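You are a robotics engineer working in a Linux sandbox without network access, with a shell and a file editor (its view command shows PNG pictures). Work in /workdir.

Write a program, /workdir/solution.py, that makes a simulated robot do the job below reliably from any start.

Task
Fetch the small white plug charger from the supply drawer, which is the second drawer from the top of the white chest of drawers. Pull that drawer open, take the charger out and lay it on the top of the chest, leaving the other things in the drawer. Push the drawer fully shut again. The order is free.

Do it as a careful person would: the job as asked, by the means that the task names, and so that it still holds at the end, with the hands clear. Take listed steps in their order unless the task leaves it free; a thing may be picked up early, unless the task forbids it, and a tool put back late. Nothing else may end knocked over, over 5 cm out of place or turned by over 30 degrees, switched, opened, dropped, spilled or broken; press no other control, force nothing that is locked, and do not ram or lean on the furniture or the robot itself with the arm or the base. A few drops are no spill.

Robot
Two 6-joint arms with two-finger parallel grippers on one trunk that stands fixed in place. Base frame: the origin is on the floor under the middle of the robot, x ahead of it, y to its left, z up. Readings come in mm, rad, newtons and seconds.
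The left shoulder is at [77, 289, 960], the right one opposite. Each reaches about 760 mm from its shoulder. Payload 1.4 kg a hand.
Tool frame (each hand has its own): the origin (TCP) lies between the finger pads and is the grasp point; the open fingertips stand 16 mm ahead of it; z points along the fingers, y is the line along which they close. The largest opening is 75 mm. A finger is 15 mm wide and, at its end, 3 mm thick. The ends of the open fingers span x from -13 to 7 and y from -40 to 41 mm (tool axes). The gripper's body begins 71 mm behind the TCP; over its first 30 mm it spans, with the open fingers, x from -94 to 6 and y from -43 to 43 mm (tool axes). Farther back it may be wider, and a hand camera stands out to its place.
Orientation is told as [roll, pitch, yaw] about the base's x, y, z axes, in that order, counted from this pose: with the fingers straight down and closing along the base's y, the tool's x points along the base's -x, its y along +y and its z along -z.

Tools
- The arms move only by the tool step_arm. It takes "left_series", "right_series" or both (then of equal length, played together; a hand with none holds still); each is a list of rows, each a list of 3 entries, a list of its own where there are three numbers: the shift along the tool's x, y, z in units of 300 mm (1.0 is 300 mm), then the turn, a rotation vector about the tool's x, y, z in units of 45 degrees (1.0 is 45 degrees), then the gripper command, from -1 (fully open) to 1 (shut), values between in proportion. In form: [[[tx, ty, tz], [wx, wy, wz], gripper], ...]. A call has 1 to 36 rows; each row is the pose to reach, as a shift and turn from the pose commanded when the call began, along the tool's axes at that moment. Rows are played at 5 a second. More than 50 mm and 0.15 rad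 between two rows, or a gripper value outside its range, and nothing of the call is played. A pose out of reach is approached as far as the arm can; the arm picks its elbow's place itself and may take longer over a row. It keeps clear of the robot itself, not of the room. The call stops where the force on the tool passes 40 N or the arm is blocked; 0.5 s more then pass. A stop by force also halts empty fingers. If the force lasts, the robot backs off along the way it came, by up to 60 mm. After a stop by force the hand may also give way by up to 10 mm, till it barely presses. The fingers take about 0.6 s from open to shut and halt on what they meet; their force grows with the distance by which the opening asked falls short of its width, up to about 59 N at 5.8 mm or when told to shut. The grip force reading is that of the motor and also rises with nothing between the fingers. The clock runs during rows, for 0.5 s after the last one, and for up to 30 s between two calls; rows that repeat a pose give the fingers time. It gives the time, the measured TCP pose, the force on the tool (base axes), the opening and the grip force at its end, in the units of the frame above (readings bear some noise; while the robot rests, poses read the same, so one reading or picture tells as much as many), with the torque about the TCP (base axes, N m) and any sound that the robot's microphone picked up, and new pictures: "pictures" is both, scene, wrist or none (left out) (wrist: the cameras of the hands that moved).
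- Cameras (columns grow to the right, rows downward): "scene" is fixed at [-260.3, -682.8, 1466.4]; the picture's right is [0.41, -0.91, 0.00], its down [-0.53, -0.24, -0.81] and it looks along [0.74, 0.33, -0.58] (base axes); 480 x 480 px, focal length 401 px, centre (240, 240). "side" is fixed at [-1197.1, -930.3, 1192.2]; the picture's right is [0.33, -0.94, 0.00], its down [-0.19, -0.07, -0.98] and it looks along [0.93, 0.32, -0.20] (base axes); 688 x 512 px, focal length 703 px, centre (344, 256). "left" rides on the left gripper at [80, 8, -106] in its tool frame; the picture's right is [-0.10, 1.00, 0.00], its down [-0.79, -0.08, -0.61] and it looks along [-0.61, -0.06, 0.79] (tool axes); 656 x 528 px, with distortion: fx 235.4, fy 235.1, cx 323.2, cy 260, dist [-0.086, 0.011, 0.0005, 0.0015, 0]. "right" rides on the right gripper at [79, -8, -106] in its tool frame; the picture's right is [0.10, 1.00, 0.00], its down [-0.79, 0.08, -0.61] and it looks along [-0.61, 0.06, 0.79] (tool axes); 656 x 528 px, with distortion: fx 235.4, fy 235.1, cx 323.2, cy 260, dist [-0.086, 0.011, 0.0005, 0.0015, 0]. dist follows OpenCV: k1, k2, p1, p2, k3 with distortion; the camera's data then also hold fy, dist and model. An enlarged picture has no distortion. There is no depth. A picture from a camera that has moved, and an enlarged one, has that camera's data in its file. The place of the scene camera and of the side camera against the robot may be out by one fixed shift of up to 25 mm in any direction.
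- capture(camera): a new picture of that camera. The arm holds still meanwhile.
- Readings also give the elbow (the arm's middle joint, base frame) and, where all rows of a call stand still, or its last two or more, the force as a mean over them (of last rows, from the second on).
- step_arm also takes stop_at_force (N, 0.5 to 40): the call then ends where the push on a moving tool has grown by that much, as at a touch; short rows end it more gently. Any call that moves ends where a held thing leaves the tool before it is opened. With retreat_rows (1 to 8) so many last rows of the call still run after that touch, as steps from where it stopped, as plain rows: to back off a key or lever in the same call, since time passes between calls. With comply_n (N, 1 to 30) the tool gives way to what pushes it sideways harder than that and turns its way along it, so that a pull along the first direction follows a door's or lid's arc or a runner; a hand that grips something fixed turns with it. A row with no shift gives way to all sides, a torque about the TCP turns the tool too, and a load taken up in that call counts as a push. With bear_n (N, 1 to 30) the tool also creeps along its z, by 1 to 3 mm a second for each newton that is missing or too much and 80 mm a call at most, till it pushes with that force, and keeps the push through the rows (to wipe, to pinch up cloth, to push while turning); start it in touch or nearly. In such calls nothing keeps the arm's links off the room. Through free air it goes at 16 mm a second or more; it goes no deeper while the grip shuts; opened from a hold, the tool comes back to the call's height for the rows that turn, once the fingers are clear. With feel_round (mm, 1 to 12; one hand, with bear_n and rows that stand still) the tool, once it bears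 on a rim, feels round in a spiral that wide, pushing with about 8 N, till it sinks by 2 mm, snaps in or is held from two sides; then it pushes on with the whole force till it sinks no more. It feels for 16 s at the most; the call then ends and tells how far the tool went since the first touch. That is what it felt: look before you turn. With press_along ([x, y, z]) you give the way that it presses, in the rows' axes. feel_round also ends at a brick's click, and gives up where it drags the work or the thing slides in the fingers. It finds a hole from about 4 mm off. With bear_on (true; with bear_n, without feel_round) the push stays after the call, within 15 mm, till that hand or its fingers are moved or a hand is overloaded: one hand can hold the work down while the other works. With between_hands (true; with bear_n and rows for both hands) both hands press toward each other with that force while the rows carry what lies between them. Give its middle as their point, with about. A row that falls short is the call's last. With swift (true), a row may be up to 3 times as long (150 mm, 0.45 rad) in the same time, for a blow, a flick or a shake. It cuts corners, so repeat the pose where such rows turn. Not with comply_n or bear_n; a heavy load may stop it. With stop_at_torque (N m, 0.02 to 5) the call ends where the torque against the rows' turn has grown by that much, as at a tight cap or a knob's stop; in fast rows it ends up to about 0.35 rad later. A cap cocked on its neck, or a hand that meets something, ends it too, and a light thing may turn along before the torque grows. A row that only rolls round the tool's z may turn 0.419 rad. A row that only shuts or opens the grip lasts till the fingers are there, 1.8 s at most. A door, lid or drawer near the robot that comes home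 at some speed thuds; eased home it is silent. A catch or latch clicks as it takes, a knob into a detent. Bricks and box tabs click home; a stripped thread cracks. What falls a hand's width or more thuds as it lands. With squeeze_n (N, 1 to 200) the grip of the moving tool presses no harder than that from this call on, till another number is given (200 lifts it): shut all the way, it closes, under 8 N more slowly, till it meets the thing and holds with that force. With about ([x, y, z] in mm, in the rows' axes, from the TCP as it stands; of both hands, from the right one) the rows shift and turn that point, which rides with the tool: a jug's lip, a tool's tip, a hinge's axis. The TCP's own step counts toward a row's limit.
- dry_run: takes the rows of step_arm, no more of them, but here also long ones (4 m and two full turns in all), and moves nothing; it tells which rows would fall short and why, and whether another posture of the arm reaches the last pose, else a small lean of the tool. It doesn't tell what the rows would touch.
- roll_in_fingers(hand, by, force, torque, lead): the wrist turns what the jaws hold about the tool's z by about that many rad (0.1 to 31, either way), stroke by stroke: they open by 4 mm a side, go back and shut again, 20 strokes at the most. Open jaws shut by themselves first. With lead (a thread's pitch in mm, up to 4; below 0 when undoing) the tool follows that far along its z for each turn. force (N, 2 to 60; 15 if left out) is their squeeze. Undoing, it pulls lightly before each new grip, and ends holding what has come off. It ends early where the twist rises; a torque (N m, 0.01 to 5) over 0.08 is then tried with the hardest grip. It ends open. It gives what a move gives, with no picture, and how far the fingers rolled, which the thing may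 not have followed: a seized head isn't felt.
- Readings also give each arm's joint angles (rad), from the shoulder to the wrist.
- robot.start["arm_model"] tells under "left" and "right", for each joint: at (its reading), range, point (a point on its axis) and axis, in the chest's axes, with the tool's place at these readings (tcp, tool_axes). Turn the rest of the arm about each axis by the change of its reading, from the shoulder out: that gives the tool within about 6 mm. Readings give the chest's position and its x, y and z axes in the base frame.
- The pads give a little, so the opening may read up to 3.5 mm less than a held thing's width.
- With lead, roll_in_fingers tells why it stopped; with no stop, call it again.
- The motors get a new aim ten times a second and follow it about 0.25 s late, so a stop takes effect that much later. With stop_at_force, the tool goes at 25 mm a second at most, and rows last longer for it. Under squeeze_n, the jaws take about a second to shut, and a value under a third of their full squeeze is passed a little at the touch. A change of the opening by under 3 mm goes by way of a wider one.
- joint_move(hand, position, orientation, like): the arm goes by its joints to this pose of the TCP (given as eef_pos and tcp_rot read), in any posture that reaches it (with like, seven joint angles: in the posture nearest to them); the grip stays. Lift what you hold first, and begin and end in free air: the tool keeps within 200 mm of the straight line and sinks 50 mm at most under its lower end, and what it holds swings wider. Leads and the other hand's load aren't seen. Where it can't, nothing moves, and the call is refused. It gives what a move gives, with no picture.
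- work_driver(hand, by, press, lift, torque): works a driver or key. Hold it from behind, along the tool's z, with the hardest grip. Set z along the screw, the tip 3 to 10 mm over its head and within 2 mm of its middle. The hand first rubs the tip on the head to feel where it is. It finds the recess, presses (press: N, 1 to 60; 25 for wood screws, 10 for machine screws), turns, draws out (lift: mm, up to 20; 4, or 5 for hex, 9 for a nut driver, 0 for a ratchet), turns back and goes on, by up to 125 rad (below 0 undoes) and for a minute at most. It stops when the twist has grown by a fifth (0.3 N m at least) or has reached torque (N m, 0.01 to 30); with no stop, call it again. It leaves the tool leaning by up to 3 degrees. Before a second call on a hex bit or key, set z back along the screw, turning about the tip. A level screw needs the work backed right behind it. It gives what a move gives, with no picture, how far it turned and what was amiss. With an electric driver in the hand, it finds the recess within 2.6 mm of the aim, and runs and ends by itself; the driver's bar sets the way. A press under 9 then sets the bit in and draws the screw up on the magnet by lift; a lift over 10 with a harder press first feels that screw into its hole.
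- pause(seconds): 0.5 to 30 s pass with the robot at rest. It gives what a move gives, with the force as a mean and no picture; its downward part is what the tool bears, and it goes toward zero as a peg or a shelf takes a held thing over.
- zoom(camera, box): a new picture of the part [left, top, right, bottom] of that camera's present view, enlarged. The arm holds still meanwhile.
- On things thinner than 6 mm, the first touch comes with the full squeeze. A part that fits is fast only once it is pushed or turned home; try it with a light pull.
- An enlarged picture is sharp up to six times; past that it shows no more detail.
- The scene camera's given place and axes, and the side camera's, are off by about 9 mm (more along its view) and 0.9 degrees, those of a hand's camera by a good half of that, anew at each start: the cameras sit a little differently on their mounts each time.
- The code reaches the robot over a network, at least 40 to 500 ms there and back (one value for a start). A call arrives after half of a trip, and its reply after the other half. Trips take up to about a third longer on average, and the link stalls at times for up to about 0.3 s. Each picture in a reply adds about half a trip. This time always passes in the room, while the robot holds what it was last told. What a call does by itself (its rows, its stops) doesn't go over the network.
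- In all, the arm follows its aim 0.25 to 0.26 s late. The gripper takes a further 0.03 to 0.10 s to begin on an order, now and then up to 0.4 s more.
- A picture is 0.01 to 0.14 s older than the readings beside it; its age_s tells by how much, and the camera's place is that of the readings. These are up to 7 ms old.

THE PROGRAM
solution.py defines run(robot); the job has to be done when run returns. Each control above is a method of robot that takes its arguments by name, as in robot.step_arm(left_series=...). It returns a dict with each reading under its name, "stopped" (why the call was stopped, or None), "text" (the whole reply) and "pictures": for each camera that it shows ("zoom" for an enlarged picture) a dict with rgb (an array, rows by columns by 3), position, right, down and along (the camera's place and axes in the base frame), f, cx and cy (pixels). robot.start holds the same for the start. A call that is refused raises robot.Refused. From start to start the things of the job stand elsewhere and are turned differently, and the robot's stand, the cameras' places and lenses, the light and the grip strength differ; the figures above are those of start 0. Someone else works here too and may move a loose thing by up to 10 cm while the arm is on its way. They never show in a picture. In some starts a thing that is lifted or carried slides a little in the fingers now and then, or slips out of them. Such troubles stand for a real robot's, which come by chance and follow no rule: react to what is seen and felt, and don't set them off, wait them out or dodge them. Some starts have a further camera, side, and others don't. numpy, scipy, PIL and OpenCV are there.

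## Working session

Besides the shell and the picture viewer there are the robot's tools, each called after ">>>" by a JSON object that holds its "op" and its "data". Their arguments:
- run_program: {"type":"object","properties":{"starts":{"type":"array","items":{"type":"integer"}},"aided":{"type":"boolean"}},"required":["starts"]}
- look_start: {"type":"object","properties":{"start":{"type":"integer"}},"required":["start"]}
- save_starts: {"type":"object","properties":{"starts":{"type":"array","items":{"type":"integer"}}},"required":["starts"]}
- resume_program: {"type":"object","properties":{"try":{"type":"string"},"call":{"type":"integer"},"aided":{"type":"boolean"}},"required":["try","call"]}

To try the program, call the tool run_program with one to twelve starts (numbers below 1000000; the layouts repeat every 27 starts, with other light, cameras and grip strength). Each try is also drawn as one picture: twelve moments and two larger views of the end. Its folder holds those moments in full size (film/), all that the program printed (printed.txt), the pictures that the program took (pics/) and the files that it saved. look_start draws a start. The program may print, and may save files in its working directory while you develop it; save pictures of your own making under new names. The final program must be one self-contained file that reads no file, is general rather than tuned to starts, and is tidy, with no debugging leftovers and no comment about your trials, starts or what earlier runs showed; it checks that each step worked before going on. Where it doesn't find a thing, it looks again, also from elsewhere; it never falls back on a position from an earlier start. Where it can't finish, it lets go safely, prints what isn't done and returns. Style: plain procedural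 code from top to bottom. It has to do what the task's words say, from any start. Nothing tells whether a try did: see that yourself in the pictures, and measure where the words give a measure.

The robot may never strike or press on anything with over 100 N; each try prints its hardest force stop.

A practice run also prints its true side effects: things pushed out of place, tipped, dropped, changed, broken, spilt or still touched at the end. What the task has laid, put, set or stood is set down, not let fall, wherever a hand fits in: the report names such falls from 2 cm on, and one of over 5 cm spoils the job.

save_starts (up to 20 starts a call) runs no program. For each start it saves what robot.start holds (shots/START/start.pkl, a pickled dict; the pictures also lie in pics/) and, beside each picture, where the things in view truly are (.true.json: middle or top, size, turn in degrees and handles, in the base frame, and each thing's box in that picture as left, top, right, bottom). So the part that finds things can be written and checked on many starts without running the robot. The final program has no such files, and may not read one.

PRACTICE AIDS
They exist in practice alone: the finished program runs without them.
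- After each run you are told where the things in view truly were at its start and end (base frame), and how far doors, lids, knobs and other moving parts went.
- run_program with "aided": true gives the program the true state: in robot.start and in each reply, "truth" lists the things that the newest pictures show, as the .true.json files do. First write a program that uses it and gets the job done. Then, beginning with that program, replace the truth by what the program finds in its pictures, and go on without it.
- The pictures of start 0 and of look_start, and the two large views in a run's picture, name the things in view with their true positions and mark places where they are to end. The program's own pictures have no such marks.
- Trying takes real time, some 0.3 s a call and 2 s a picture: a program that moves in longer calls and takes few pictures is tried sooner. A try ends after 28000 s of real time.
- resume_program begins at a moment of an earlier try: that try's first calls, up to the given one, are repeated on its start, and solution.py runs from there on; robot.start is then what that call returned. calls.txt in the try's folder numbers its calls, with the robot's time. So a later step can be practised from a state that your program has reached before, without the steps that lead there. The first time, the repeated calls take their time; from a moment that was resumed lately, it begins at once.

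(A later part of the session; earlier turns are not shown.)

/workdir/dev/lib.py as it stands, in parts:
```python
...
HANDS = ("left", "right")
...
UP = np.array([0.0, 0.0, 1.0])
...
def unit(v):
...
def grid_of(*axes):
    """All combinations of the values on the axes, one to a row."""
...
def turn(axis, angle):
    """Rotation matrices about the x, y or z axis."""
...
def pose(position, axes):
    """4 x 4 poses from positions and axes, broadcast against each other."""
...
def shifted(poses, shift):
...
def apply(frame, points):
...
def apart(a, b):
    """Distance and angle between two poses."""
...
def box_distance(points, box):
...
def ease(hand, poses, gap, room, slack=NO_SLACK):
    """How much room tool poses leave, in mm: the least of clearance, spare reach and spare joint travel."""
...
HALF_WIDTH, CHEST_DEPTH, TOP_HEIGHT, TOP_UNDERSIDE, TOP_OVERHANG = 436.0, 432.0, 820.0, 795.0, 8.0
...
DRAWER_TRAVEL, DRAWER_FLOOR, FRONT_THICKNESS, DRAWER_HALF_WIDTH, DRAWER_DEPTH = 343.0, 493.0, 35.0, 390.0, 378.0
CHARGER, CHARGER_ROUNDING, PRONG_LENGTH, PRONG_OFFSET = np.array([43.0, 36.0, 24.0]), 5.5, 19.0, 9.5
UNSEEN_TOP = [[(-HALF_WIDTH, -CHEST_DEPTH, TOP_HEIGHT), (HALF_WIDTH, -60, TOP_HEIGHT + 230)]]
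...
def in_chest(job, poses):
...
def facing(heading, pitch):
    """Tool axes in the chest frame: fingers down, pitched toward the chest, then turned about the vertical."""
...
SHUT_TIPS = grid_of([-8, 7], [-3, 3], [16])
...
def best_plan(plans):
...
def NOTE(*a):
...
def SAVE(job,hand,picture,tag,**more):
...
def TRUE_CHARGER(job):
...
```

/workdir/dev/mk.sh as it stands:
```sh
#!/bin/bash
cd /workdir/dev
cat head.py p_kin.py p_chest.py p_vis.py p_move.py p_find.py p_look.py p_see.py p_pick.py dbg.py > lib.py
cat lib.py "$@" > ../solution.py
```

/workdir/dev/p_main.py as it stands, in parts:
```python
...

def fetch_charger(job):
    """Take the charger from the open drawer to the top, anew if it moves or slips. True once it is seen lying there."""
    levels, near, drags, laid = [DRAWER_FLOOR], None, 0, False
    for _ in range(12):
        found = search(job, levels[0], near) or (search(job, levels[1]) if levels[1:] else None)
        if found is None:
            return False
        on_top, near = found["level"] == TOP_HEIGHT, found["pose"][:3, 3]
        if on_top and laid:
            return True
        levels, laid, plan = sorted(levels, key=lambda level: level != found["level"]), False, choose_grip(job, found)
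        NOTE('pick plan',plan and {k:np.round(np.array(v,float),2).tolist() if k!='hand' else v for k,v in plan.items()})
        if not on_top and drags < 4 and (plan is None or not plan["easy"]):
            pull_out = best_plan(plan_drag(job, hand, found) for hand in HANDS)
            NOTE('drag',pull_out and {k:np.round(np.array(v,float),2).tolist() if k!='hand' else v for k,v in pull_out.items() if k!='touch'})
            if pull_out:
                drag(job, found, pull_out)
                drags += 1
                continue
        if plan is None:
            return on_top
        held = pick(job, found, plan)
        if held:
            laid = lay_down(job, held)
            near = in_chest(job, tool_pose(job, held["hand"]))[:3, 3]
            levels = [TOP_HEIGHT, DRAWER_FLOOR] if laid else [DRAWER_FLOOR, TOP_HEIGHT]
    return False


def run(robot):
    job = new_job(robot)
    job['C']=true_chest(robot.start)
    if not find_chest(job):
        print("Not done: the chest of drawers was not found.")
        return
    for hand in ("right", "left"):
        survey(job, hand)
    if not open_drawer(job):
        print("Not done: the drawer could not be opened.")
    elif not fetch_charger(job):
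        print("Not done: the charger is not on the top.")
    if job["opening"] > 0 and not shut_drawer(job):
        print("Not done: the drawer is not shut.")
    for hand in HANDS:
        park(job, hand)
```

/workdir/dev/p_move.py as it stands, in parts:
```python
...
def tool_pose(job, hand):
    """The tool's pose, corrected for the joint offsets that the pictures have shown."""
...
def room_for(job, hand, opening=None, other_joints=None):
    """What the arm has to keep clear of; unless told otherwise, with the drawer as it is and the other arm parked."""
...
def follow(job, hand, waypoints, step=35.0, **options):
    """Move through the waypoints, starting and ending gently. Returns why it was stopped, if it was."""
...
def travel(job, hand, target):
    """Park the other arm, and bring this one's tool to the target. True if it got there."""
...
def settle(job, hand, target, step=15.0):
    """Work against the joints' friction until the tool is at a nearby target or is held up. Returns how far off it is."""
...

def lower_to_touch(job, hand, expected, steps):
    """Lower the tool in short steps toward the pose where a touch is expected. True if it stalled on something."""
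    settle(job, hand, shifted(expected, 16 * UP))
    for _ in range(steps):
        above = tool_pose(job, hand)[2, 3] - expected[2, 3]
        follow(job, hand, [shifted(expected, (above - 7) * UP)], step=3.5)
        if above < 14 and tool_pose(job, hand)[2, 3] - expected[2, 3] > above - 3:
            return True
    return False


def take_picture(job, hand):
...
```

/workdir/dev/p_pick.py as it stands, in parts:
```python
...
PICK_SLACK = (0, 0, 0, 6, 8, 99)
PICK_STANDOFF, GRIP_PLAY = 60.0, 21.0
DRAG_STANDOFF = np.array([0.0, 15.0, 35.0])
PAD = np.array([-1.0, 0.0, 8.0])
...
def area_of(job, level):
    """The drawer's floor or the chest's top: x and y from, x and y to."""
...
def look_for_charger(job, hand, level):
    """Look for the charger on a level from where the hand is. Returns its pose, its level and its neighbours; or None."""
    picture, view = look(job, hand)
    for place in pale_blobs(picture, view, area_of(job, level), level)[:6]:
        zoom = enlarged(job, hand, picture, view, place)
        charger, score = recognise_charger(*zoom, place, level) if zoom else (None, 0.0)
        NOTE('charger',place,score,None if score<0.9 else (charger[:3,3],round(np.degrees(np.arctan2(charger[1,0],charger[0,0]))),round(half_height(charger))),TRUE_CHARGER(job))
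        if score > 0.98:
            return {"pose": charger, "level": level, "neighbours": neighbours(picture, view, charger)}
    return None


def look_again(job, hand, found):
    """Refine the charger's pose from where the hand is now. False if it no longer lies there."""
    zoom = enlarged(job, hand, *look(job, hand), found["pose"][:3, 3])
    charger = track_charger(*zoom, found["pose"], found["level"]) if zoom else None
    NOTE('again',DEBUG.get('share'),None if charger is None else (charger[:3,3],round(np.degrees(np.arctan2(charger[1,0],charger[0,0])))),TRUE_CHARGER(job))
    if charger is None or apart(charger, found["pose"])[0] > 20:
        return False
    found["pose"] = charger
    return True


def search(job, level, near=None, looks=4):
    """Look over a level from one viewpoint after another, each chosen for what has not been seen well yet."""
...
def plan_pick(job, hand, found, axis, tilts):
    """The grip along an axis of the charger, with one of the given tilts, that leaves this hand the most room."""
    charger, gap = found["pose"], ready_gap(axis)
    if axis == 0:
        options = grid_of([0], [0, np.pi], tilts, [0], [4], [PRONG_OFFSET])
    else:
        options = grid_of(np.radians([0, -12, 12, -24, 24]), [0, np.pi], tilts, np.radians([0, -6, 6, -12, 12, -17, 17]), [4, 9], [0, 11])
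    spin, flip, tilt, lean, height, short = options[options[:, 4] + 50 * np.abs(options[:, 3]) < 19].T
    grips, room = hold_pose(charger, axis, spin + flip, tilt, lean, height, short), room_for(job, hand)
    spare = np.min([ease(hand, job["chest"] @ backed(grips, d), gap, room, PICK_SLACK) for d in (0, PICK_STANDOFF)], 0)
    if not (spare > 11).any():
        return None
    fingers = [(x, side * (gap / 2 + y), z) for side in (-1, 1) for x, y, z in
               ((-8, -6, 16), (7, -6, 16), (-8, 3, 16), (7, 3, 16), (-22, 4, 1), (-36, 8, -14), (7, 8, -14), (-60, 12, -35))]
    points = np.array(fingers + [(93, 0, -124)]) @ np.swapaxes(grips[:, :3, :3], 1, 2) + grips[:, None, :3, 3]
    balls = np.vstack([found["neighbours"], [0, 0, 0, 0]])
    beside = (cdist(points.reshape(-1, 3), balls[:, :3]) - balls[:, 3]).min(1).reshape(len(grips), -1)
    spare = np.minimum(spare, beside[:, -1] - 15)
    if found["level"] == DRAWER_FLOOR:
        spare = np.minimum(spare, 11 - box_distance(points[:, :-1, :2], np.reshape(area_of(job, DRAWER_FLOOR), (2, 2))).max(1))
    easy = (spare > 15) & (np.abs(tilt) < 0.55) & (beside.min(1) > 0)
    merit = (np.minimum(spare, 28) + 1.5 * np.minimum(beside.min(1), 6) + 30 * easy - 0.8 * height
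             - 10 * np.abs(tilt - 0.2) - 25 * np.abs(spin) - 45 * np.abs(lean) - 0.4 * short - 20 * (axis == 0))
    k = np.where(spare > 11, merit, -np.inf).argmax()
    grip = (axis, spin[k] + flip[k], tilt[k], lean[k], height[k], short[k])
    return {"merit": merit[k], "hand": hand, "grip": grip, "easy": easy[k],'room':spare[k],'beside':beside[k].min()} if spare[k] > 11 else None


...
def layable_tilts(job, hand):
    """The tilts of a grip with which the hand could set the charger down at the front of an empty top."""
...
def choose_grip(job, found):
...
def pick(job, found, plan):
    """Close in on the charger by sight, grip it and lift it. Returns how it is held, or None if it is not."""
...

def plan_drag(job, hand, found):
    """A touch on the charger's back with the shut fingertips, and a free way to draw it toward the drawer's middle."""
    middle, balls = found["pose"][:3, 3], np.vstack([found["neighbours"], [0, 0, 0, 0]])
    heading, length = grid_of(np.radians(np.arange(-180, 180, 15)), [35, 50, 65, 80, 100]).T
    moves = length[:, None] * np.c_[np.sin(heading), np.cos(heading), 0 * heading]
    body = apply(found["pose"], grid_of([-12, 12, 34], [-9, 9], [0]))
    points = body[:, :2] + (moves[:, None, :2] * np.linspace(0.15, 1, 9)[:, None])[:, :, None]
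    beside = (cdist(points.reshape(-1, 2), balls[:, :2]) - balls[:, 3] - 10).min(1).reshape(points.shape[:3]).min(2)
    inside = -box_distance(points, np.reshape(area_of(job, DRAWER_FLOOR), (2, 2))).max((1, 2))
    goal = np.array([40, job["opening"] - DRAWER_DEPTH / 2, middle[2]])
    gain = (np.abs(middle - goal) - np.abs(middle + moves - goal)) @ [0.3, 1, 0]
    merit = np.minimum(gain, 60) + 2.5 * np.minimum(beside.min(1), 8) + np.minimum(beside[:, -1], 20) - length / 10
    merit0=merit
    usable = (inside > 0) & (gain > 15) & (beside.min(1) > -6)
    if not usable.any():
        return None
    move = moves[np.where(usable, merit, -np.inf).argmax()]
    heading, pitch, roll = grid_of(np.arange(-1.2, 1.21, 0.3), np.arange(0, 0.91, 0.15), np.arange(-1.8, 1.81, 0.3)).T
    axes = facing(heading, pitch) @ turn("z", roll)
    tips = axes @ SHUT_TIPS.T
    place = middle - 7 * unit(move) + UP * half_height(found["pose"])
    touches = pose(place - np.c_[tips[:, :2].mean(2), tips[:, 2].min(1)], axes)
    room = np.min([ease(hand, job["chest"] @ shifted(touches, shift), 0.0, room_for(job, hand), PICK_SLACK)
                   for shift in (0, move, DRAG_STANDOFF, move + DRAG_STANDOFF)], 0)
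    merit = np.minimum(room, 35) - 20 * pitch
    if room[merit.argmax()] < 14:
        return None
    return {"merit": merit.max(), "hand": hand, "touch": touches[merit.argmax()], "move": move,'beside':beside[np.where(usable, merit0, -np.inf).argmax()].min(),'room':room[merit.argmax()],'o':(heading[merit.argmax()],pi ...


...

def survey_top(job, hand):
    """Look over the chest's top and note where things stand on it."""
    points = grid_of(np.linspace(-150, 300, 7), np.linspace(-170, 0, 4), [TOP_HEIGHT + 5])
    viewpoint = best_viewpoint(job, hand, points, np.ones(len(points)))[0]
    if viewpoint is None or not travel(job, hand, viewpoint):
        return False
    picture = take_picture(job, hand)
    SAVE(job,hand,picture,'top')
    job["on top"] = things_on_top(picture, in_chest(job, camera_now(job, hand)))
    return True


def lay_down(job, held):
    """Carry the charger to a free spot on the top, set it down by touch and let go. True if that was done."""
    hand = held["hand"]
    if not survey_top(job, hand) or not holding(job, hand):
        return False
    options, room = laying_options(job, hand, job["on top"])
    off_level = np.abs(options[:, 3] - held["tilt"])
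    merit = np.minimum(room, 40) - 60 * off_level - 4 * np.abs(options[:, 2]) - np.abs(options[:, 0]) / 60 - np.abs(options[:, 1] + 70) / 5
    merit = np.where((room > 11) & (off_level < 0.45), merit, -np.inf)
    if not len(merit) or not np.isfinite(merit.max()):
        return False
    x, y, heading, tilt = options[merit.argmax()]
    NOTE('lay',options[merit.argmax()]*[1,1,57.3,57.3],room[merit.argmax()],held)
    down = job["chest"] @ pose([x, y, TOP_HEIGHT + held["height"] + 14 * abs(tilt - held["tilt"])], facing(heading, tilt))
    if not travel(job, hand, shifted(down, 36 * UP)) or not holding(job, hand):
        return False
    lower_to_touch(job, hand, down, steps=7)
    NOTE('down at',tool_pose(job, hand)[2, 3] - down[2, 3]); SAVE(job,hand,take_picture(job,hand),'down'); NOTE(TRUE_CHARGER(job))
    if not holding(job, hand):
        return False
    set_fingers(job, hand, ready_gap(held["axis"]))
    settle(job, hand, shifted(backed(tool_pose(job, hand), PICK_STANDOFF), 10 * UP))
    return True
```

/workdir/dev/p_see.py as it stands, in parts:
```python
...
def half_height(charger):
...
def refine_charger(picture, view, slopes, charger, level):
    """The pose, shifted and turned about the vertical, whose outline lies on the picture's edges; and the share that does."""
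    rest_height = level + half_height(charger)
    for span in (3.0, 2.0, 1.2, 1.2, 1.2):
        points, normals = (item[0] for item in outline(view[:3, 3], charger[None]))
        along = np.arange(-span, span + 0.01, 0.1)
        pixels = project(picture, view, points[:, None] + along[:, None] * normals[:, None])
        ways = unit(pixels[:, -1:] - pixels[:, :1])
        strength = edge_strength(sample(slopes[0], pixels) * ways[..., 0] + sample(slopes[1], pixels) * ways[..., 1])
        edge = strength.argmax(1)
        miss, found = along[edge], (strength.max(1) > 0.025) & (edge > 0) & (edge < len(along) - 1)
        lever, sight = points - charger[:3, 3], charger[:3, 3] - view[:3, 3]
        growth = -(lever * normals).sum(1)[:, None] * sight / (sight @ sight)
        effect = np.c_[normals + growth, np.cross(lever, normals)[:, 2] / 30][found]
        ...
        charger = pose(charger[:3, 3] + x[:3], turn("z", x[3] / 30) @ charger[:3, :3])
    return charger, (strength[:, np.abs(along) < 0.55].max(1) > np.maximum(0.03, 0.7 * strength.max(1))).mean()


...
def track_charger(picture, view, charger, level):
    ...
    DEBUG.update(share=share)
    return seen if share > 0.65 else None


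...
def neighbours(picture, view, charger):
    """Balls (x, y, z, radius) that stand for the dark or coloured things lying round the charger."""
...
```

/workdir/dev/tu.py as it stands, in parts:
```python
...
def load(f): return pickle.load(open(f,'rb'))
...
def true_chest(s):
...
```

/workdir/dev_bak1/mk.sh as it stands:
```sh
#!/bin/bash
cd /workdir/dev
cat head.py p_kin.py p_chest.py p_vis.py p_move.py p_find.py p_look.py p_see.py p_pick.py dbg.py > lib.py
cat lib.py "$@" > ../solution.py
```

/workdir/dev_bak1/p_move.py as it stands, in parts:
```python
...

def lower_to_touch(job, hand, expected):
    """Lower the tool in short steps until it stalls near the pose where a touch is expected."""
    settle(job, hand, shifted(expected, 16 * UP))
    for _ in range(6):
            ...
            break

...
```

```bash
cd /workdir/dev; python - <<'E'
s=open('p_see.py').read()
s=s.replace("share > 0.65","share > 0.75")
s=s.replace("    return charger, (strength[:, np.abs(along) < 0.55].max(1) > np.maximum(0.03, 0.7 * strength.max(1))).mean()",
"    return charger, (strength[:, np.abs(along) < 0.55].max(1) > np.maximum(0.03, 0.7 * strength.max(1))).mean()")
open('p_see.py','w').write(s)

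s=open('p_pick.py').read()
s=s.replace("if score > 0.98:","if score > 1.08:")
s=s.replace('''    if charger is None or apart(charger, found["pose"])[0] > 20:
        return False
''','''    if charger is None or apart(charger, found["pose"])[0] > 20:
        return found["confirmed"]
''')
s=s.replace('''"""Refine the charger's pose from where the hand is now. False if it no longer lies there."""''','''"""Refine the charger's pose from where the hand is now. False if it may no longer lie there."""''')
s=s.replace('''options = grid_of(np.radians([0, -12, 12, -24, 24]), [0, np.pi], tilts, np.radians([0, -6, 6, -12, 12, -17, 17]), [4, 9], [0, 11])
    spin, flip, tilt, lean, height, short = options[options[:, 4] + 50 * np.abs(options[:, 3]) < 19].T''',
'''options = grid_of(np.radians([0, -10, 10, -20, 20]), [0, np.pi], tilts, np.radians([0, -6, 6, -12, 12]), [4, 8], [0, 5, 10])
    spin, _, _, lean, height, short = options.T
    spin, flip, tilt, lean, height, short = options[(height + 50 * np.abs(lean) < 15) & (short + 25 * np.abs(spin) < 10.5)].T''')
s=s.replace("easy = (spare > 15) & (np.abs(tilt) < 0.55) & (beside.min(1) > 0)","easy = (spare > 15) & (np.abs(tilt) < 0.55) & (short < 7) & (beside.min(1) > 0)")
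a=s.index('def plan_drag'); b=s.index('def survey_top')
s=s[:a]+'''def plan_rake(job, hand, found):
    """A free way toward the drawer's middle for the charger, and a place behind it for the shut fingertips."""
    charger, balls = found["pose"], np.vstack([found["neighbours"], [0, 0, 0, 0]])
    middle, area = charger[:3, 3], np.reshape(area_of(job, DRAWER_FLOOR), (2, 2))
    course, length = grid_of(np.radians(np.arange(-180, 180, 10)), [25, 35, 45, 60, 80]).T
    ways = turn("z", course)[..., 1]
    body = apply(charger, grid_of([-12, 12, 34], [-9, 9], [0]))
    points = body[:, :2] + ((length[:, None] * ways)[:, None, :2] * np.linspace(0.15, 1, 9)[:, None])[:, :, None]
    beside = (cdist(points.reshape(-1, 2), balls[:, :2]) - balls[:, 3] - 10).min(1).reshape(points.shape[:3]).min(2)
    goal = np.array([40, job["opening"] - DRAWER_DEPTH / 2, middle[2]])
    gain = (np.abs(middle - goal) - np.abs(middle + length[:, None] * ways - goal)) @ [0.2, 1, 0]
    own_ways = np.abs(ways @ charger[:3, :3])
    merit = (np.minimum(gain, 60) + 2.5 * np.minimum(beside.min(1), 8) + np.minimum(beside[:, -1], 20) - length / 10
             - 60 * (own_ways.sum(1) - 1))
    merit[(box_distance(points, area).max((1, 2)) > 0) | (gain < 15) | (beside.min(1) < -6)] = -np.inf
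    if not np.isfinite(merit.max()):
        return None
    k = merit.argmax()
    place = middle - ways[k] * (own_ways[k] @ (CHARGER / 2 - CHARGER_ROUNDING) + CHARGER_ROUNDING + RAKE_GAP)
    place = np.r_[np.clip(place[:2], area[0] + 7, area[1] - 7), middle[2] + half_height(charger) - RAKE_DEPTH]
    move = middle + (length[k] - own_ways[k] @ CHARGER / 2) * ways[k] - place * [1, 1, 0] - middle * UP
    heading, pitch, roll = grid_of(np.arange(-1.2, 1.21, 0.3), np.arange(0, 0.91, 0.15), np.arange(-1.8, 1.81, 0.3)).T
    axes = facing(heading, pitch) @ turn("z", roll)
    tips = axes @ SHUT_TIPS.T
    touches = pose(place - np.c_[tips[:, :2].mean(2), tips[:, 2].min(1)], axes)
    room = np.min([ease(hand, job["chest"] @ shifted(touches, shift), 0.0, room_for(job, hand), PICK_SLACK)
                   for shift in (0, move, RAKE_STANDOFF, move + RAKE_STANDOFF)], 0)
    merit = np.where(room > 14, np.minimum(room, 28) - 25 * pitch - 20 * np.abs(axes[..., 0] @ ways[k]), -np.inf)
    j = merit.argmax()
    return {"merit": merit[j], "hand": hand, "touch": touches[j], "move": move,'room':room[j],'beside':beside[k].min(),'o':(heading[j],pitch[j],roll[j])} if room[j] > 14 else None


def rake(job, found, plan):
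    """Draw the charger out of a tight part of the drawer with the shut fingertips behind its upper edge."""
    hand, planned_for = plan["hand"], found["pose"][:3, 3]
    move, standoff = job["chest"][:3, :3] @ plan["move"], job["chest"][:3, :3] @ RAKE_STANDOFF
    job["gap"][hand] = 0.0
    if not travel(job, hand, shifted(job["chest"] @ plan["touch"], standoff)) or not look_again(job, hand, found):
        return
    touch = job["chest"] @ shifted(plan["touch"], found["pose"][:3, 3] - planned_for)
    settle(job, hand, shifted(touch, (RAKE_DEPTH + 10) * UP))
    follow(job, hand, [touch], step=4)
    SAVE(job,hand,take_picture(job,hand),'touch'); NOTE('touch',tool_pose(job,hand)[2,3]-touch[2,3],TRUE_CHARGER(job))
    follow(job, hand, [shifted(tool_pose(job, hand), move)], step=5)
    SAVE(job,hand,take_picture(job,hand),'raked'); NOTE('raked',TRUE_CHARGER(job))
    now = tool_pose(job, hand)
    follow(job, hand, [shifted(now, 25 * UP - 8 * unit(move))], step=10)
    settle(job, hand, shifted(now, standoff))


'''+s[b:]
s=s.replace("DRAG_STANDOFF = np.array([0.0, 15.0, 35.0])","RAKE_STANDOFF, RAKE_GAP, RAKE_DEPTH = np.array([0.0, 15.0, 42.0]), 9.0, 11.0")
s=s.replace('''"neighbours": neighbours(picture, view, charger)}''','''"neighbours": neighbours(picture, view, charger), "confirmed": False}''')
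open('p_pick.py','w').write(s)

s=open('p_main.py').read()
a=s.index('def fetch_charger'); b=s.index('def run(')
s=s[:a]+'''def fetch_charger(job):
    """Take the charger from the open drawer to the top, anew if it moves or slips. True once it is seen lying there."""
    levels, near, rakes, laid = [DRAWER_FLOOR], None, 0, False
    for _ in range(14):
        found = search(job, levels[0], near) or (search(job, levels[1]) if levels[1:] else None)
        if found is None:
            return False
        on_top = found["level"] == TOP_HEIGHT
        if on_top and laid:
            return True
        found["confirmed"] = near is not None and np.linalg.norm(found["pose"][:3, 3] - near) < 10
        levels.sort(key=lambda level: level != found["level"])
        near, laid, plan = found["pose"][:3, 3], False, choose_grip(job, found)
        NOTE('pick plan',plan and {k:np.round(np.array(v,float),2).tolist() if k!='hand' else v for k,v in plan.items()},found['confirmed'])
        if not on_top and rakes < 5 and (plan is None or not plan["easy"]):
            raking = best_plan(plan_rake(job, hand, found) for hand in HANDS)
            NOTE('rake',raking and {k:np.round(np.array(v,float),2).tolist() if k!='hand' else v for k,v in raking.items() if k!='touch'})
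            if raking:
                rake(job, found, raking)
                rakes += 1
                continue
        if plan is None:
            return on_top
        held = pick(job, found, plan)
        if held:
            laid = lay_down(job, held)
            near = in_chest(job, tool_pose(job, held["hand"]))[:3, 3]
            levels = [TOP_HEIGHT, DRAWER_FLOOR] if laid else [DRAWER_FLOOR, TOP_HEIGHT]
    return False


'''+s[b:]
open('p_main.py','w').write(s)
s=open('p_move.py').read()
s=s.replace('''def lower_to_touch(job, hand, expected, steps):
    """Lower the tool in short steps toward the pose where a touch is expected. True if it stalled on something."""''','''def lower_to_touch(job, hand, expected):
    """Lower the tool in short steps toward the pose where a touch is expected. True if it stalled on something."""''').replace("for _ in range(steps):","for _ in range(7):")
open('p_move.py','w').write(s)
s=open('p_pick.py').read().replace("down, steps=7)","down)"); open('p_pick.py','w').write(s)
E
./mk.sh p_main.py; cat > t_feas.py <<'E'
from tu import *
d=load('../runs/014_start2/15_zoom.pkl'); job=d['job']; job['on top']=UNSEEN_TOP; job['offsets']={h:np.zeros(6) for h in HANDS}
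if __name__=='__main__':
  for L in map(int,sys.argv[1:]):
    job['chest']=true_chest(L); job['opening']=343.; job['gap']=dict.fromkeys(HANDS,75.)
    t=time.time(); tilts={h:layable_tilts(job,h) for h in HANDS}; print('L',L,job['chest'][:2,3],{h:len(v) for h,v in tilts.items()})
    for y in (300,270,150,90,70,55,40,20,0,-12):
        row=[]
        for x in (-200,-100,0,100,200,280):
            s=''
            for yaw in (0,45,90,135):
                f={'pose':pose([x,y,505],turn('z',np.radians(yaw))),'level':DRAWER_FLOOR,'neighbours':np.zeros((0,4))}
                p=best_plan(plan_pick(job,h,f,a,tilts[h]) for h in HANDS if len(tilts[h]) for a in (1,0))
                if p and p['easy']: s+=p['hand'][0].upper() if p['grip'][0] else 'E'
                else:
                    r=best_plan(plan_rake(job,h,f) for h in HANDS); s+='~' if r else 'm' if p else '.'
            row.append(s)
        print('%4d'%y,*row)
E
(python t_feas.py 13 0 > a.txt &  python t_feas.py 2 10 > b.txt; wait); paste a.txt b.txt | expand -t 56 | cut -c1-140
```

```text
L 13 [ 352.5 -422.5] {'left': 0, 'right': 7}            L 2 [ 458.5 -246.5] {'left': 0, 'right': 11}
 300 .... .... .... .... .... ....                       300 m.m. m.R. m.R. m.R. ..m. ....
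 270 .... .... .m.. .mm. mmm. mmm.                       270 RRRR RRRR RRRR mRRR mRR. m...
 150 R.RR RRR~ RRRR RRRR RRRR RRRR                       150 RRRR RRRR RRRR RRRR RRRR ~~~~
  90 ~mRR RRR~ RRRR RRRR RRRR RRRR                        90 RRRR RRRR RRRR RRRR RRRR ~~~m
  70 ~mRm RRR~ RRRR RRRR RRRR RRRR                        70 RRRR RRRR RRRR RRRR R~RR m...
  55 ~m~m R~~~ ~RRR RRRR ~RRR RRRR                        55 RRR~ RRRR RRRR RRRR R~RR ....
  40 ~m~m ~m~~ ~~~~ ~~~~ ~~~~ R~~~                        40 RR~~ RR~~ RR~~ R~~~ ~~~~ ....
  20 ~m~. ...m ~~~~ ~~~~ ~~~~ ~~~~                        20 ~~~~ RR~~ RR~~ ~~~~ ~~~~ ....
   0 ~~~~ .... ~~~~ ~~~~ ~~~~ ~~~~                         0 ~~~~ ~~~~ ~~~~ ~~~~ ~~~. ....
 -12 ~~~~ .... ~~~~ ~~~~ ~~~~ ~~~~                       -12 ~~~~ ~~~~ ~~~~ ~~~~ ~.~. ....
L 0 [ 422.5 -210.5] {'left': 3, 'right': 13}            L 10 [ 458.5 -175.5] {'left': 3, 'right': 13}
 300 ..m. m.m. m.R. m.R. ..m. ....                       300 m.m. m.R. m.R. ..R. .... ....
 270 RmRR RRRR RRRR mRRR mmR. mm..                       270 RRRR RRRR RRRR mRR. mm.. mm..
 150 RRRR RRRR RRRR RRRR RRRR ~~~~                       150 RRRR RRRR RRRR RRRR RR~R ~~~~
  90 RRRR RRRR RRRR RRRR RRRR ~~~~                        90 RRRR RRRR RRRR RRRR ~~~~ ~~~~
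  70 RRRR RRRR RRRR RRRR RRRR ~~~~                        70 RRRR RRRR RRRR RRRR ~~~~ ~~~~
  55 RRR~ RRRR RRRR RRRR R~RR ~~~~                        55 RRRR RRRR RRRR RRRR ~~~~ ~~mm
  40 RR~~ RR~~ RR~~ RR~~ ~~~~ ~~~~                        40 RR~~ RR~~ RR~~ R~~~ ~~~~ ..mm
  20 ~~~~ RR~~ RR~~ ~~~~ ~~~~ ..m.                        20 ~~~~ RR~~ ~~~~ ~~~~ ~m~. ....
   0 ~~~~ ~~~~ ~~~~ ~~~~ ~~~. ....                         0 ~~~~ ~~~~ ~~~~ ~~~~ .... ....
 -12 ~~~~ ~~~~ ~~~~ ~~~~ ~.~. ....                       -12 ~~~~ ~~~~ ~~~~ ~~~~ .... ....
```

```bash
cd /workdir/dev; python - <<'E'
s=open('p_pick.py').read()
a=s.index('def plan_rake'); b=s.index('def rake(')
s=s[:a]+'''def rake_ways(job, found):
    """Free ways toward the drawer's middle for the charger, the best first; square to its faces, it turns the least."""
    charger, balls = found["pose"], np.vstack([found["neighbours"], [0, 0, 0, 0]])
    course, length = grid_of(np.radians(np.arange(-180, 180, 15)), [25, 40, 55, 75]).T
    ways = length[:, None] * turn("z", course)[..., 1]
    body = apply(charger, grid_of([-12, 12, 34], [-9, 9], [0]))
    points = body[:, :2] + (ways[:, None, :2] * np.linspace(0.15, 1, 9)[:, None])[:, :, None]
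    beside = (cdist(points.reshape(-1, 2), balls[:, :2]) - balls[:, 3] - 10).min(1).reshape(points.shape[:3]).min(2)
    inside = box_distance(points, np.reshape(area_of(job, DRAWER_FLOOR), (2, 2))).max((1, 2)) < 0
    off_middle = charger[:3, 3] - [40, job["opening"] - DRAWER_DEPTH / 2, 0]
    gain = (np.abs(off_middle) - np.abs(off_middle + ways)) @ [0.4, 1, 0]
    merit = (np.minimum(gain, 60) + 2.5 * np.minimum(beside.min(1), 8) + np.minimum(beside[:, -1], 20) - length / 10
             - 60 * np.abs(unit(ways) @ charger[:3, :3]).sum(1))
    usable = inside & (gain > 12) & (beside.min(1) > -6)
    return ways[usable][np.argsort(-merit[usable])]


def plan_rake(job, hand, charger, way):
    """How this hand sets its shut fingertips behind the charger's upper edge to draw it along the way."""
    area = np.reshape(area_of(job, DRAWER_FLOOR), (2, 2))
    to_edge = np.abs(unit(way) @ charger[:3, :3]) @ (CHARGER / 2 - CHARGER_ROUNDING) + CHARGER_ROUNDING
    edge = charger[:3, 3] - to_edge * unit(way) + (half_height(charger) - RAKE_DEPTH) * UP
    place = edge - RAKE_GAP * unit(way)
    place[:2] = np.clip(place[:2], area[0] + 7, area[1] - 7)
    move = edge + way - place
    heading, pitch, roll = grid_of(np.arange(-1.2, 1.21, 0.3), np.arange(-0.45, 0.91, 0.15), np.arange(-1.8, 1.81, 0.3)).T
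    axes = facing(heading, pitch) @ turn("z", roll)
    tips = axes @ SHUT_TIPS.T
    touches = pose(place - np.c_[tips[:, :2].mean(2), tips[:, 2].min(1)], axes)
    room = np.min([ease(hand, job["chest"] @ shifted(touches, shift), 0.0, room_for(job, hand), PICK_SLACK)
                   for shift in (0, move, RAKE_STANDOFF, move + RAKE_STANDOFF)], 0)
    merit = np.where(room > 14, np.minimum(room, 28) - 25 * np.abs(pitch) - 20 * np.abs(axes[..., 0] @ unit(way)), -np.inf)
    k = merit.argmax()
    return {"merit": merit[k], "hand": hand, "touch": touches[k], "move": move,'room':room[k],'o':(heading[k],pitch[k],roll[k])} if room[k] > 14 else None


def choose_rake(job, found):
    plans = (best_plan(plan_rake(job, hand, found["pose"], way) for hand in HANDS) for way in rake_ways(job, found)[:24])
    return next(filter(None, plans), None)


'''+s[b:]
open('p_pick.py','w').write(s)
s=open('p_main.py').read().replace('best_plan(plan_rake(job, hand, found) for hand in HANDS)','choose_rake(job, found)'); open('p_main.py','w').write(s)
s=open('t_feas.py').read().replace('best_plan(plan_rake(job,h,f) for h in HANDS)','choose_rake(job,f)').replace('(300,270,150,90,70,55,40,20,0,-12)','(285,260,55,20,-12)'); open('t_feas.py','w').write(s)
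E
./mk.sh p_main.py; time (python t_feas.py 13 0 > a.txt &  python t_feas.py 2 10 > b.txt; wait); paste a.txt b.txt | expand -t 56 | cut -c1-140
```

```text
L 13 [ 352.5 -422.5] {'left': 0, 'right': 7}            L 2 [ 458.5 -246.5] {'left': 0, 'right': 11}
 285 ~... .... ~~~~ ~~~~ ~~~~ ~~~~                       285 ~~R~ ~~R~ ~~R~ ~~R~ ~mR. ....
 260 ~~~~ ~~~~ ~~~~ R~~~ R~~~ R~~~                       260 RRRR RRRR RRRR RRRR RRR~ ~.~.
  55 ~~~~ R~~~ ~RRR RRRR ~RRR RRRR                        55 RRR~ RRRR RRRR RRRR R~RR ....
  20 ~~~~ .~.~ ~~~~ ~~~~ ~~~~ ~~~~                        20 ~~~~ RR~~ RR~~ ~~~~ ~~~~ ....
 -12 ~~~~ .... ~~~~ ~~~~ ~~~~ ~~~~                       -12 ~~~~ ~~~~ ~~~~ ~~~~ ~~~~ ....
L 0 [ 422.5 -210.5] {'left': 3, 'right': 13}            L 10 [ 458.5 -175.5] {'left': 3, 'right': 13}
 285 ..Rm ~~R~ ~~R~ ~~R~ ~mR. ~...                       285 ~mRm ~~R~ ~~R~ ~~R~ ~... ~...
 260 R~RR RRRR RRRR RRRR R~R~ ~~~~                       260 RRRR RRRR RRRR RRR~ ~~~~ ~~~~
  55 RRR~ RRRR RRRR RRRR R~RR ~~~~                        55 RRRR RRRR RRRR RRRR ~~~~ ~~~~
  20 ~~~~ RR~~ RR~~ ~~~~ ~~~~ ~.~.                        20 ~~~~ RR~~ ~~~~ ~~~~ ~~~~ ....
 -12 ~~~~ ~~~~ ~~~~ ~~~~ ~~~~ ....                       -12 ~~~~ ~~~~ ~~~~ ~~~~ .... ....
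real	4m28.423s
user	7m47.372s
sys	0m11.581s
```

>>> {"op": "run_program", "data": {"starts": [13,6,2,9], "aided": true}}

```text
start 13: the program ran to its end; ended at 208 s after 88 calls; force stops 0; side effects: none; picture: runs/015_start13/film.png
truly, at the start (base frame, mm): second white chest drawer middle [455.0, -526.0, 527.0], slid to 0.0 (shut 0.0, open 343.0); white chest top top [503.0, -574.0, 820.0], turned -135.0 degrees; measuring jug middle [481.0, -538.0, 892.0], turned -115.0 degrees; tea towel middle [256.0, -680.0, 823.0], its own corners [[394.0, -649.0, 821.0], [390.0, -643.0, 823.0], [385.0, -650.0, 824.0], [386.0, -654.0, 825.0]], 27% lying open
truly, at the end (base frame, mm): second white chest drawer middle [455.0, -526.0, 527.0], slid to -0.0 (shut 0.0, open 343.0); plug charger middle [538.0, -353.0, 832.0], turned -47.0 degrees; white chest top top [503.0, -574.0, 820.0], turned -135.0 degrees; measuring jug middle [481.0, -538.0, 892.0], turned -115.0 degrees; tea towel middle [256.0, -680.0, 823.0], its own corners [[394.0, -649.0, 821.0], [390.0, -643.0, 823.0], [385.0, -650.0, 824.0], [386.0, -654.0, 825.0]], 27% lying open; top white chest drawer middle [456.0, -527.0, 696.0], slid to 0.0 (shut 0.0, open 343.0)
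truly, parts that move: second white chest drawer slides from 0 (shut) to 343 (open) mm: 0 at the start, 0 to 343 on the way, -0 at the end; top white chest drawer slides from 0 (shut) to 343 (open) mm: 0 at the start, 0 to 0 on the way, 0 at the end; third white chest drawer slides from 0 (shut) to 343 (open) mm: 0 at the start, 0 to 0 on the way, 0 at the end; bottom white chest drawer slides from 0 (shut) to 343 (open) mm: 0 at the start, 0 to 0 on the way, 0 at the end

start 6: the program ran to its end; ended at 272 s after 123 calls; force stops 0; side effects: charger was dropped, not set down; picture: runs/015_start6/film.png
truly, at the start (base frame, mm): second white chest drawer middle [526.0, -314.0, 527.0], slid to 0.0 (shut 0.0, open 343.0); white chest top top [573.0, -361.0, 820.0], turned -135.0 degrees; measuring jug middle [551.0, -325.0, 892.0], turned -115.0 degrees; tea towel middle [327.0, -467.0, 823.0], its own corners [[465.0, -437.0, 821.0], [461.0, -431.0, 823.0], [456.0, -438.0, 824.0], [457.0, -442.0, 825.0]], 27% lying open; top white chest drawer middle [527.0, -315.0, 696.0], slid to 0.0 (shut 0.0, open 343.0)
truly, at the end (base frame, mm): second white chest drawer middle [526.0, -314.0, 527.0], slid to -0.0 (shut 0.0, open 343.0); plug charger middle [653.0, -166.0, 832.0], turned 12.0 degrees; white chest top top [573.0, -361.0, 820.0], turned -135.0 degrees; tea towel middle [327.0, -467.0, 823.0], its own corners [[465.0, -437.0, 821.0], [461.0, -431.0, 823.0], [456.0, -438.0, 824.0], [457.0, -442.0, 825.0]], 27% lying open; measuring jug middle [551.0, -325.0, 892.0], turned -115.0 degrees
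truly, parts that move: second white chest drawer slides from 0 (shut) to 343 (open) mm: 0 at the start, 0 to 343 on the way, -0 at the end; top white chest drawer slides from 0 (shut) to 343 (open) mm: 0 at the start, 0 to 0 on the way, 0 at the end; third white chest drawer slides from 0 (shut) to 343 (open) mm: 0 at the start, 0 to 0 on the way, 0 at the end; bottom white chest drawer slides from 0 (shut) to 343 (open) mm: 0 at the start, 0 to 0 on the way, 0 at the end

start 2: the program ran to its end; ended at 219 s after 89 calls; force stops 0; side effects: none; picture: runs/015_start2/film.png
truly, at the start (base frame, mm): second white chest drawer middle [561.0, -349.0, 527.0], slid to 0.0 (shut 0.0, open 343.0); white chest top top [609.0, -397.0, 820.0], turned -135.0 degrees; tea towel middle [362.0, -503.0, 823.0], its own corners [[501.0, -472.0, 821.0], [497.0, -467.0, 823.0], [491.0, -474.0, 824.0], [492.0, -477.0, 825.0]], 27% lying open; measuring jug middle [587.0, -361.0, 892.0], turned -115.0 degrees; top white chest drawer middle [562.0, -350.0, 696.0], slid to 0.0 (shut 0.0, open 343.0)
truly, at the end (base frame, mm): second white chest drawer middle [561.0, -349.0, 527.0], slid to -0.0 (shut 0.0, open 343.0); plug charger middle [626.0, -160.0, 832.0], turned -174.0 degrees; white chest top top [609.0, -397.0, 820.0], turned -135.0 degrees; tea towel middle [362.0, -503.0, 823.0], its own corners [[501.0, -472.0, 821.0], [497.0, -467.0, 823.0], [491.0, -474.0, 824.0], [492.0, -477.0, 825.0]], 27% lying open; measuring jug middle [587.0, -361.0, 892.0], turned -115.0 degrees; mug middle [445.0, -700.0, 867.0], turned 175.0 degrees
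truly, parts that move: second white chest drawer slides from 0 (shut) to 343 (open) mm: 0 at the start, 0 to 343 on the way, -0 at the end; top white chest drawer slides from 0 (shut) to 343 (open) mm: 0 at the start, 0 to 0 on the way, 0 at the end; third white chest drawer slides from 0 (shut) to 343 (open) mm: 0 at the start, 0 to 0 on the way, 0 at the end; bottom white chest drawer slides from 0 (shut) to 343 (open) mm: 0 at the start, 0 to 0 on the way, 0 at the end

start 9: the program ran to its end; ended at 162 s after 62 calls; force stops 0; side effects: none; picture: runs/015_start9/film.png
truly, at the start (base frame, mm): second white chest drawer middle [526.0, -314.0, 527.0], slid to 0.0 (shut 0.0, open 343.0); white chest top top [573.0, -361.0, 820.0], turned -135.0 degrees; measuring jug middle [551.0, -325.0, 892.0], turned -115.0 degrees; tea towel middle [327.0, -467.0, 823.0], its own corners [[465.0, -437.0, 821.0], [461.0, -431.0, 823.0], [456.0, -438.0, 824.0], [457.0, -442.0, 825.0]], 27% lying open; top white chest drawer middle [527.0, -315.0, 696.0], slid to 0.0 (shut 0.0, open 343.0)
truly, at the end (base frame, mm): second white chest drawer middle [526.0, -314.0, 527.0], slid to -0.0 (shut 0.0, open 343.0); plug charger middle [585.0, -144.0, 832.0], turned -25.0 degrees; white chest top top [573.0, -361.0, 820.0], turned -135.0 degrees; tea towel middle [327.0, -467.0, 823.0], its own corners [[465.0, -437.0, 821.0], [461.0, -431.0, 823.0], [456.0, -438.0, 824.0], [457.0, -442.0, 825.0]], 27% lying open; measuring jug middle [551.0, -325.0, 892.0], turned -115.0 degrees; mug middle [410.0, -665.0, 867.0], turned 175.0 degrees; top white chest drawer middle [527.0, -315.0, 696.0], slid to 0.0 (shut 0.0, open 343.0)
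truly, parts that move: second white chest drawer slides from 0 (shut) to 343 (open) mm: 0 at the start, 0 to 343 on the way, -0 at the end; top white chest drawer slides from 0 (shut) to 343 (open) mm: 0 at the start, 0 to 0 on the way, 0 at the end; third white chest drawer slides from 0 (shut) to 343 (open) mm: 0 at the start, 0 to 0 on the way, 0 at the end; bottom white chest drawer slides from 0 (shut) to 343 (open) mm: 0 at the start, 0 to 0 on the way, 0 at the end
```

```bash
cd /workdir/dev; cat > lg.sh <<'E'
#!/bin/bash
# lg.sh run-folders: decisions only
for s in "$@"; do echo "== $s"; cat $s/printed.txt; grep -v '^  ' $s/log.txt | sed -E "s/'merit': [^,]*, //; s/'//g; s/[()]//g; s/([0-9]\.[0-9]{2})[0-9]+/\1/g; s/ +/ /g; s/\[ /[/g; s/hand: //; s/\.0([], }])/\1/g; s/,//g; s/away: [^]]*\] //" | grep -v "${X:-^zzz}" | cut -c1-${W:-150}; done
E
./lg.sh ../runs/015_start{13,6,2,9}
```

```text
== ../runs/015_start13
plan {right side: 1 around: 0.34 leans: 0.59 0.75 to: 300.12 room: 11.93}
knob [-1. 0. -3.] 0.95
opening 301.49 294.2
plan {right to: 343 room: 29.79}
slide felt 359.09 True
opening 343 343.0
charger [157.5 10. 508. ] 1.3 [156.5 11.8 507.3] -50 12 [155.1 10.8 505. ] -50 0
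pick plan None False
rake {right move: [-59.4 59.4 0] room: 31.82 o: [0.3 0.75 -1.5]}
again 1 [155.1 12.9 507.9] -50 [155.1 10.8 505. ] -50 0
touch 1.04 [155.1 10.8 505. ] -50 0
raked [100.  65.9 505. ] -50 0
charger [97.5 68.5 508. ] 1.3 [97.2 69.1 505.7] -51 12 [93.7 69.6 505. ] -51 0
pick plan {right grip: [1 0 0.52 0 4 5] easy: 1 room: 25.49 beside: 21.86} False
again 1 [90.9 74.9 508.8] -50 [93.7 69.6 505. ] -51 0
again 0.9 [89.6 76.4 508.8] -49 [93.7 69.6 505. ] -51 0
gripped 35.1 [94.4 68.9 505. ] -51 0
lay [180. -55. 0. 30.] 49.19 {right tilt: 0.52 height: 21.43 axis: 1}
down at 0.2
[180.6 -72.6 832. ] -92 1
charger [183.5 -78. 835. ] 1.3 [183.5 -78.2 832.4] -92 12 [180.6 -72.6 832. ] -92 0
plan {left to: 85.75 room: 25.42} [345. 17. 600.]
slide felt 104.87 False
plan {right to: 0 room: 32.02} [165. 17.8 505. ]
slide felt 4.51 True
== ../runs/015_start6
plan {left side: 1 around: 0.34 leans: 0.59 0.64 to: 343 room: 26.95}
knob [0. 0. -5.] 0.99
opening 343 342.9
charger [18. 1. 508.] 1.23 [19.6 2.7 505.3] 65 12 [20.  3.4 505. ] 65 0
pick plan None False
rake {right move: [16.56 61.28 0] room: 35.48 o: [0 0.9 -1.5]}
again 0.97 [17.8 5.7 507.3] 65 [20.  3.4 505. ] 65 0
touch 2.88 [22.1 1.2 505. ] 65 0
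raked [35.6 57.1 505. ] 65 0
charger [27. 55. 508.] 1.3 [28.4 55.3 504.8] 65 12 [31.3 57.1 505. ] 65 0
pick plan {right grip: [1 0 -0.42 -0.21 4 5] easy: 1 room: 27.94 beside: 6.25} False
again 1 [32.4 60.3 505.5] 65 [31.3 57.1 505. ] 65 0
again 1 [31.9 60.2 505.6] 64 [31.3 57.1 505. ] 65 0
gripped 36.4 [33.  55.2 505. ] 62 0
charger [-225. 140.5 508. ] 0.54 None [186.5 -126.4 832. ] -33 0
charger [-361.5 142. 508. ] 0.77 None [186.5 -126.4 832. ] -33 0
charger [-289.5 145. 508. ] 0.57 None [186.5 -126.4 832. ] -33 0
charger [-297. 61. 508.] 0.43 None [186.5 -126.4 832. ] -33 0
charger [-91.5 158.5 508. ] 0.61 None [186.5 -126.4 832. ] -33 0
charger [-103.5 -0.5 508. ] 0.47 None [186.5 -126.4 832. ] -33 0
charger [-214.5 131.5 508. ] 0.61 None [186.5 -126.4 832. ] -33 0
charger [-94.5 2.5 508. ] 0.52 None [186.5 -126.4 832. ] -33 0
charger [-43.5 1. 508. ] 0.61 None [186.5 -126.4 832. ] -33 0
charger [-289.5 62.5 508. ] 0.43 None [186.5 -126.4 832. ] -33 0
charger [-289.5 -3.5 508. ] 0.27 None [186.5 -126.4 832. ] -33 0
charger [-348. -6.5 508. ] 0.38 None [186.5 -126.4 832. ] -33 0
charger [-223.5 140.5 508. ] 0.56 None None
charger [-358.5 143.5 508. ] 0.72 None None
charger [-291. 62.5 508. ] 0.4 None None
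charger [-288. 146.5 508. ] 0.47 None None
charger [-99. 1. 508.] 0.46 None None
charger [-349.5 -0.5 508. ] 0.48 None None
charger [-217.5 137.5 508. ] 0.57 None None
charger [-288. 152.5 508. ] 0.76 None None
charger [-346.5 277. 508. ] 0.71 None None
charger [-289.5 64. 508. ] 0.64 None None
charger [-97.5 -0.5 508. ] 0.48 None None
charger [-124.5 235. 508. ] 0.28 None None
charger [189.5 -139.5 835. ] 1.27 [182.4 -130.5 836.4] -34 12 [186.5 -126.4 832. ] -33 0
pick plan None False
plan {left to: 0 room: 31.76} [345. 17.9 600. ]
slide felt 16.14 True
plan {left to: 0 room: 38.62} [15. 17.8 600. ]
slide felt 19.3 True
plan {left to: 0 room: 37.10} [15. 17.8 600. ]
slide felt 4.3 True
== ../runs/015_start2
plan {right side: 1 around: -0.69 leans: 0.59 0.69 to: 214.37 room: 18.37}
knob [7. 0. -1.] 1.06
opening 215.37 208.8
plan {left side: 1 around: 0.52 leans: 0.54 0.54 to: 343 room: 29.63}
knob [-6. 0. -6.] 1.02
opening 343 343.0
charger [-15. 50.5 508. ] 1.3 [-13.9 49.2 503.7] 86 12 [-16.2 47.8 505. ] 86 0
pick plan {right grip: [1 3.14 0.52 0 4 5] easy: 1 room: 20.88 beside: 12.13} False
again 0.97 [-13.3 49.7 503.9] 87 [-16.2 47.8 505. ] 86 0
again 0.88 [-13.2 50.9 505. ] 87 [-16.2 47.8 505. ] 86 0
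gripped 35.5 [-14.6 47.7 505. ] 87 0
lay [180. -55. 51.6 36. ] 38.87 {right tilt: 0.52 height: 21.64 axis: 1}
down at -0.51
[188.4 -64.7 833. ] 141 7
charger [-169. -66. 835.] 0.91 [-163.2 -67.5 851.2] -4 12 [187.  -63.3 832. ] 141 0
charger [189.5 -70.5 835. ] 1.23 [189.5 -69.3 831.2] 140 12 [187.  -63.3 832. ] 141 0
plan {left to: 42.87 room: 27.07} [315. 17.9 600. ]
slide felt 49.56 False
plan {right to: 0 room: 35.77} [-15. 17.5 555. ]
slide felt 2.02 True
== ../runs/015_start9
plan {left side: 1 around: 0.34 leans: 0.54 0.59 to: 343 room: 25.10}
knob [2. 0. -3.] 0.98
opening 343 343.0
charger [61.5 47.5 508. ] 1.3 [61.6 48.8 509.4] -14 12 [62.9 42.6 505. ] -14 0
pick plan {right grip: [1 0.17 0.21 -0.21 4 0] easy: 1 room: 29.05 beside: 5.49} False
again 1 [60.3 43.4 507.8] -14 [62.9 42.6 505. ] -14 0
again 1 [59.2 43.3 507.6] -14 [62.9 42.6 505. ] -14 0
gripped 36 [63.3 41.3 506. ] -2 2
lay [150. -55. 17.2 24. ] 30.52 {right tilt: 0.20 height: 28.36 axis: 1}
down at 4.22
[158.1 -56.8 839. ] -71 15
charger [153.5 -67.5 835. ] 1.3 [151.7 -63.1 836.2] -70 12 [158.7 -59.  832. ] -70 0
plan {left to: 0 room: 30.50} [345. 17.9 600. ]
slide felt 2.45 True
```

```bash
cd /workdir/dev; grep -A12 '^gripped' ../runs/015_start6/log.txt | cut -c1-220| sed "s/[()']//g"; echo; grep -A6 '^gripped 37' ../runs/014_start6/log.txt | cut -c1-220| sed "s/[()']//g"; ls ../runs/015_start6/*.pkl | sed -n '20,28p'; python t_show.py 3 520 015_start6/{23_gripped,24_top} 015_start9/{18_top,19_down} 015_start13/{24_top,25_down}
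```

```text
gripped 36.4 [ 33. ,  55.2, 505. ], 62.0, 0
  r t120.8 n7 [ 26.8  91.2 576.1] err [-2.7 -7.4 -8.5] 1.1 F [2.3, 0.1, -3.9] gap 36.4  
  r t121.6 n1 [ 31.9  95.5 583.4] err [-2.2 -0.7 -1.2] 0.9 F [3.1, 2.6, -6.4] gap 36.4  
  r t126.3 n14 [ 34.7  73.7 952. ] err [-2.   0.7 -0.1] 0.5 F [-2.5, -2.4, -2.3] gap 36.4  
  r t129.7 n14 [ -27.4   -2.7 1049. ] err [-3.4 -0.1 -1. ] 0.1 F [0.2, 0.8, -2.8] gap 36.3  
  r t138.4 n16 [-126.2  151.  1029.8] err [0.9 0.8 4.3] 1.2 F [0.5, 2.6, 1.6] gap 75.3  [heard: thud]
  l t142.3 n14 [198.5 364.4 922.8] err [-0.4  4.3  1.4] 1.2 F [-1.3, 0.1, -0.3] gap 75.0  
  l t145.5 n13 [-31.2 118.5 733.6] err [-2.4 -4.4  3.6] 1.0 F [5.0, -7.3, -1.4] gap 75.0  
charger [-225.   140.5  508. ] 0.54 None [ 186.5, -126.4,  832. ], -33.0, 0
charger [-361.5  142.   508. ] 0.77 None [ 186.5, -126.4,  832. ], -33.0, 0
charger [-289.5  145.   508. ] 0.57 None [ 186.5, -126.4,  832. ], -33.0, 0
charger [-297.   61.  508.] 0.43 None [ 186.5, -126.4,  832. ], -33.0, 0
charger [-91.5 158.5 508. ] 0.61 None [ 186.5, -126.4,  832. ], -33.0, 0

gripped 37.0 [ 27.7,  48. , 505. ], 64.0, 0
  r t174.8 n7 [ 17.9  91.7 579. ] err [-4.8 -8.1 -4.6] 1.7 F [-0.8, -3.1, 3.0] gap 0.1 row 7 right hand: the held thing left the tool; the commanded pose is now the measured one 
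  r t181.1 n14 [ 59.2 147.7 719.5] err [-1.2 -0.3 -2.4] 0.9 F [0.7, 2.0, -2.7] gap 75.2  
  r t184.5 n14 [ 24.8 110.5 773.4] err [-0.6 -0.6 -1.6] 0.4 F [2.6, 2.2, -1.9] gap 75.2  
charger [-15.  107.5 508. ] 1.25 [-13.9, 105.9, 505.4], 99, 12 [-16.7, 107.3, 505. ], 100.0, 180
pick plan {merit: 63.71, hand: right, grip: [1.0, 3.14, 0.21, 0.0, 4.0, 0.0], easy: 1.0, room: 38.36, beside: 16.45}
  r t191.8 n14 [ -8.3 118.  579.6] err [7.6 3.7 6.5] 1.6 F [0.3, 1.6, -0.7] gap 75.2  
../runs/015_start6/20_zoom.pkl
../runs/015_start6/21_look.pkl
../runs/015_start6/22_zoom.pkl
../runs/015_start6/23_gripped.pkl
../runs/015_start6/24_top.pkl
../runs/015_start6/25_look.pkl
../runs/015_start6/26_zoom.pkl
../runs/015_start6/27_zoom.pkl
../runs/015_start6/28_zoom.pkl
```

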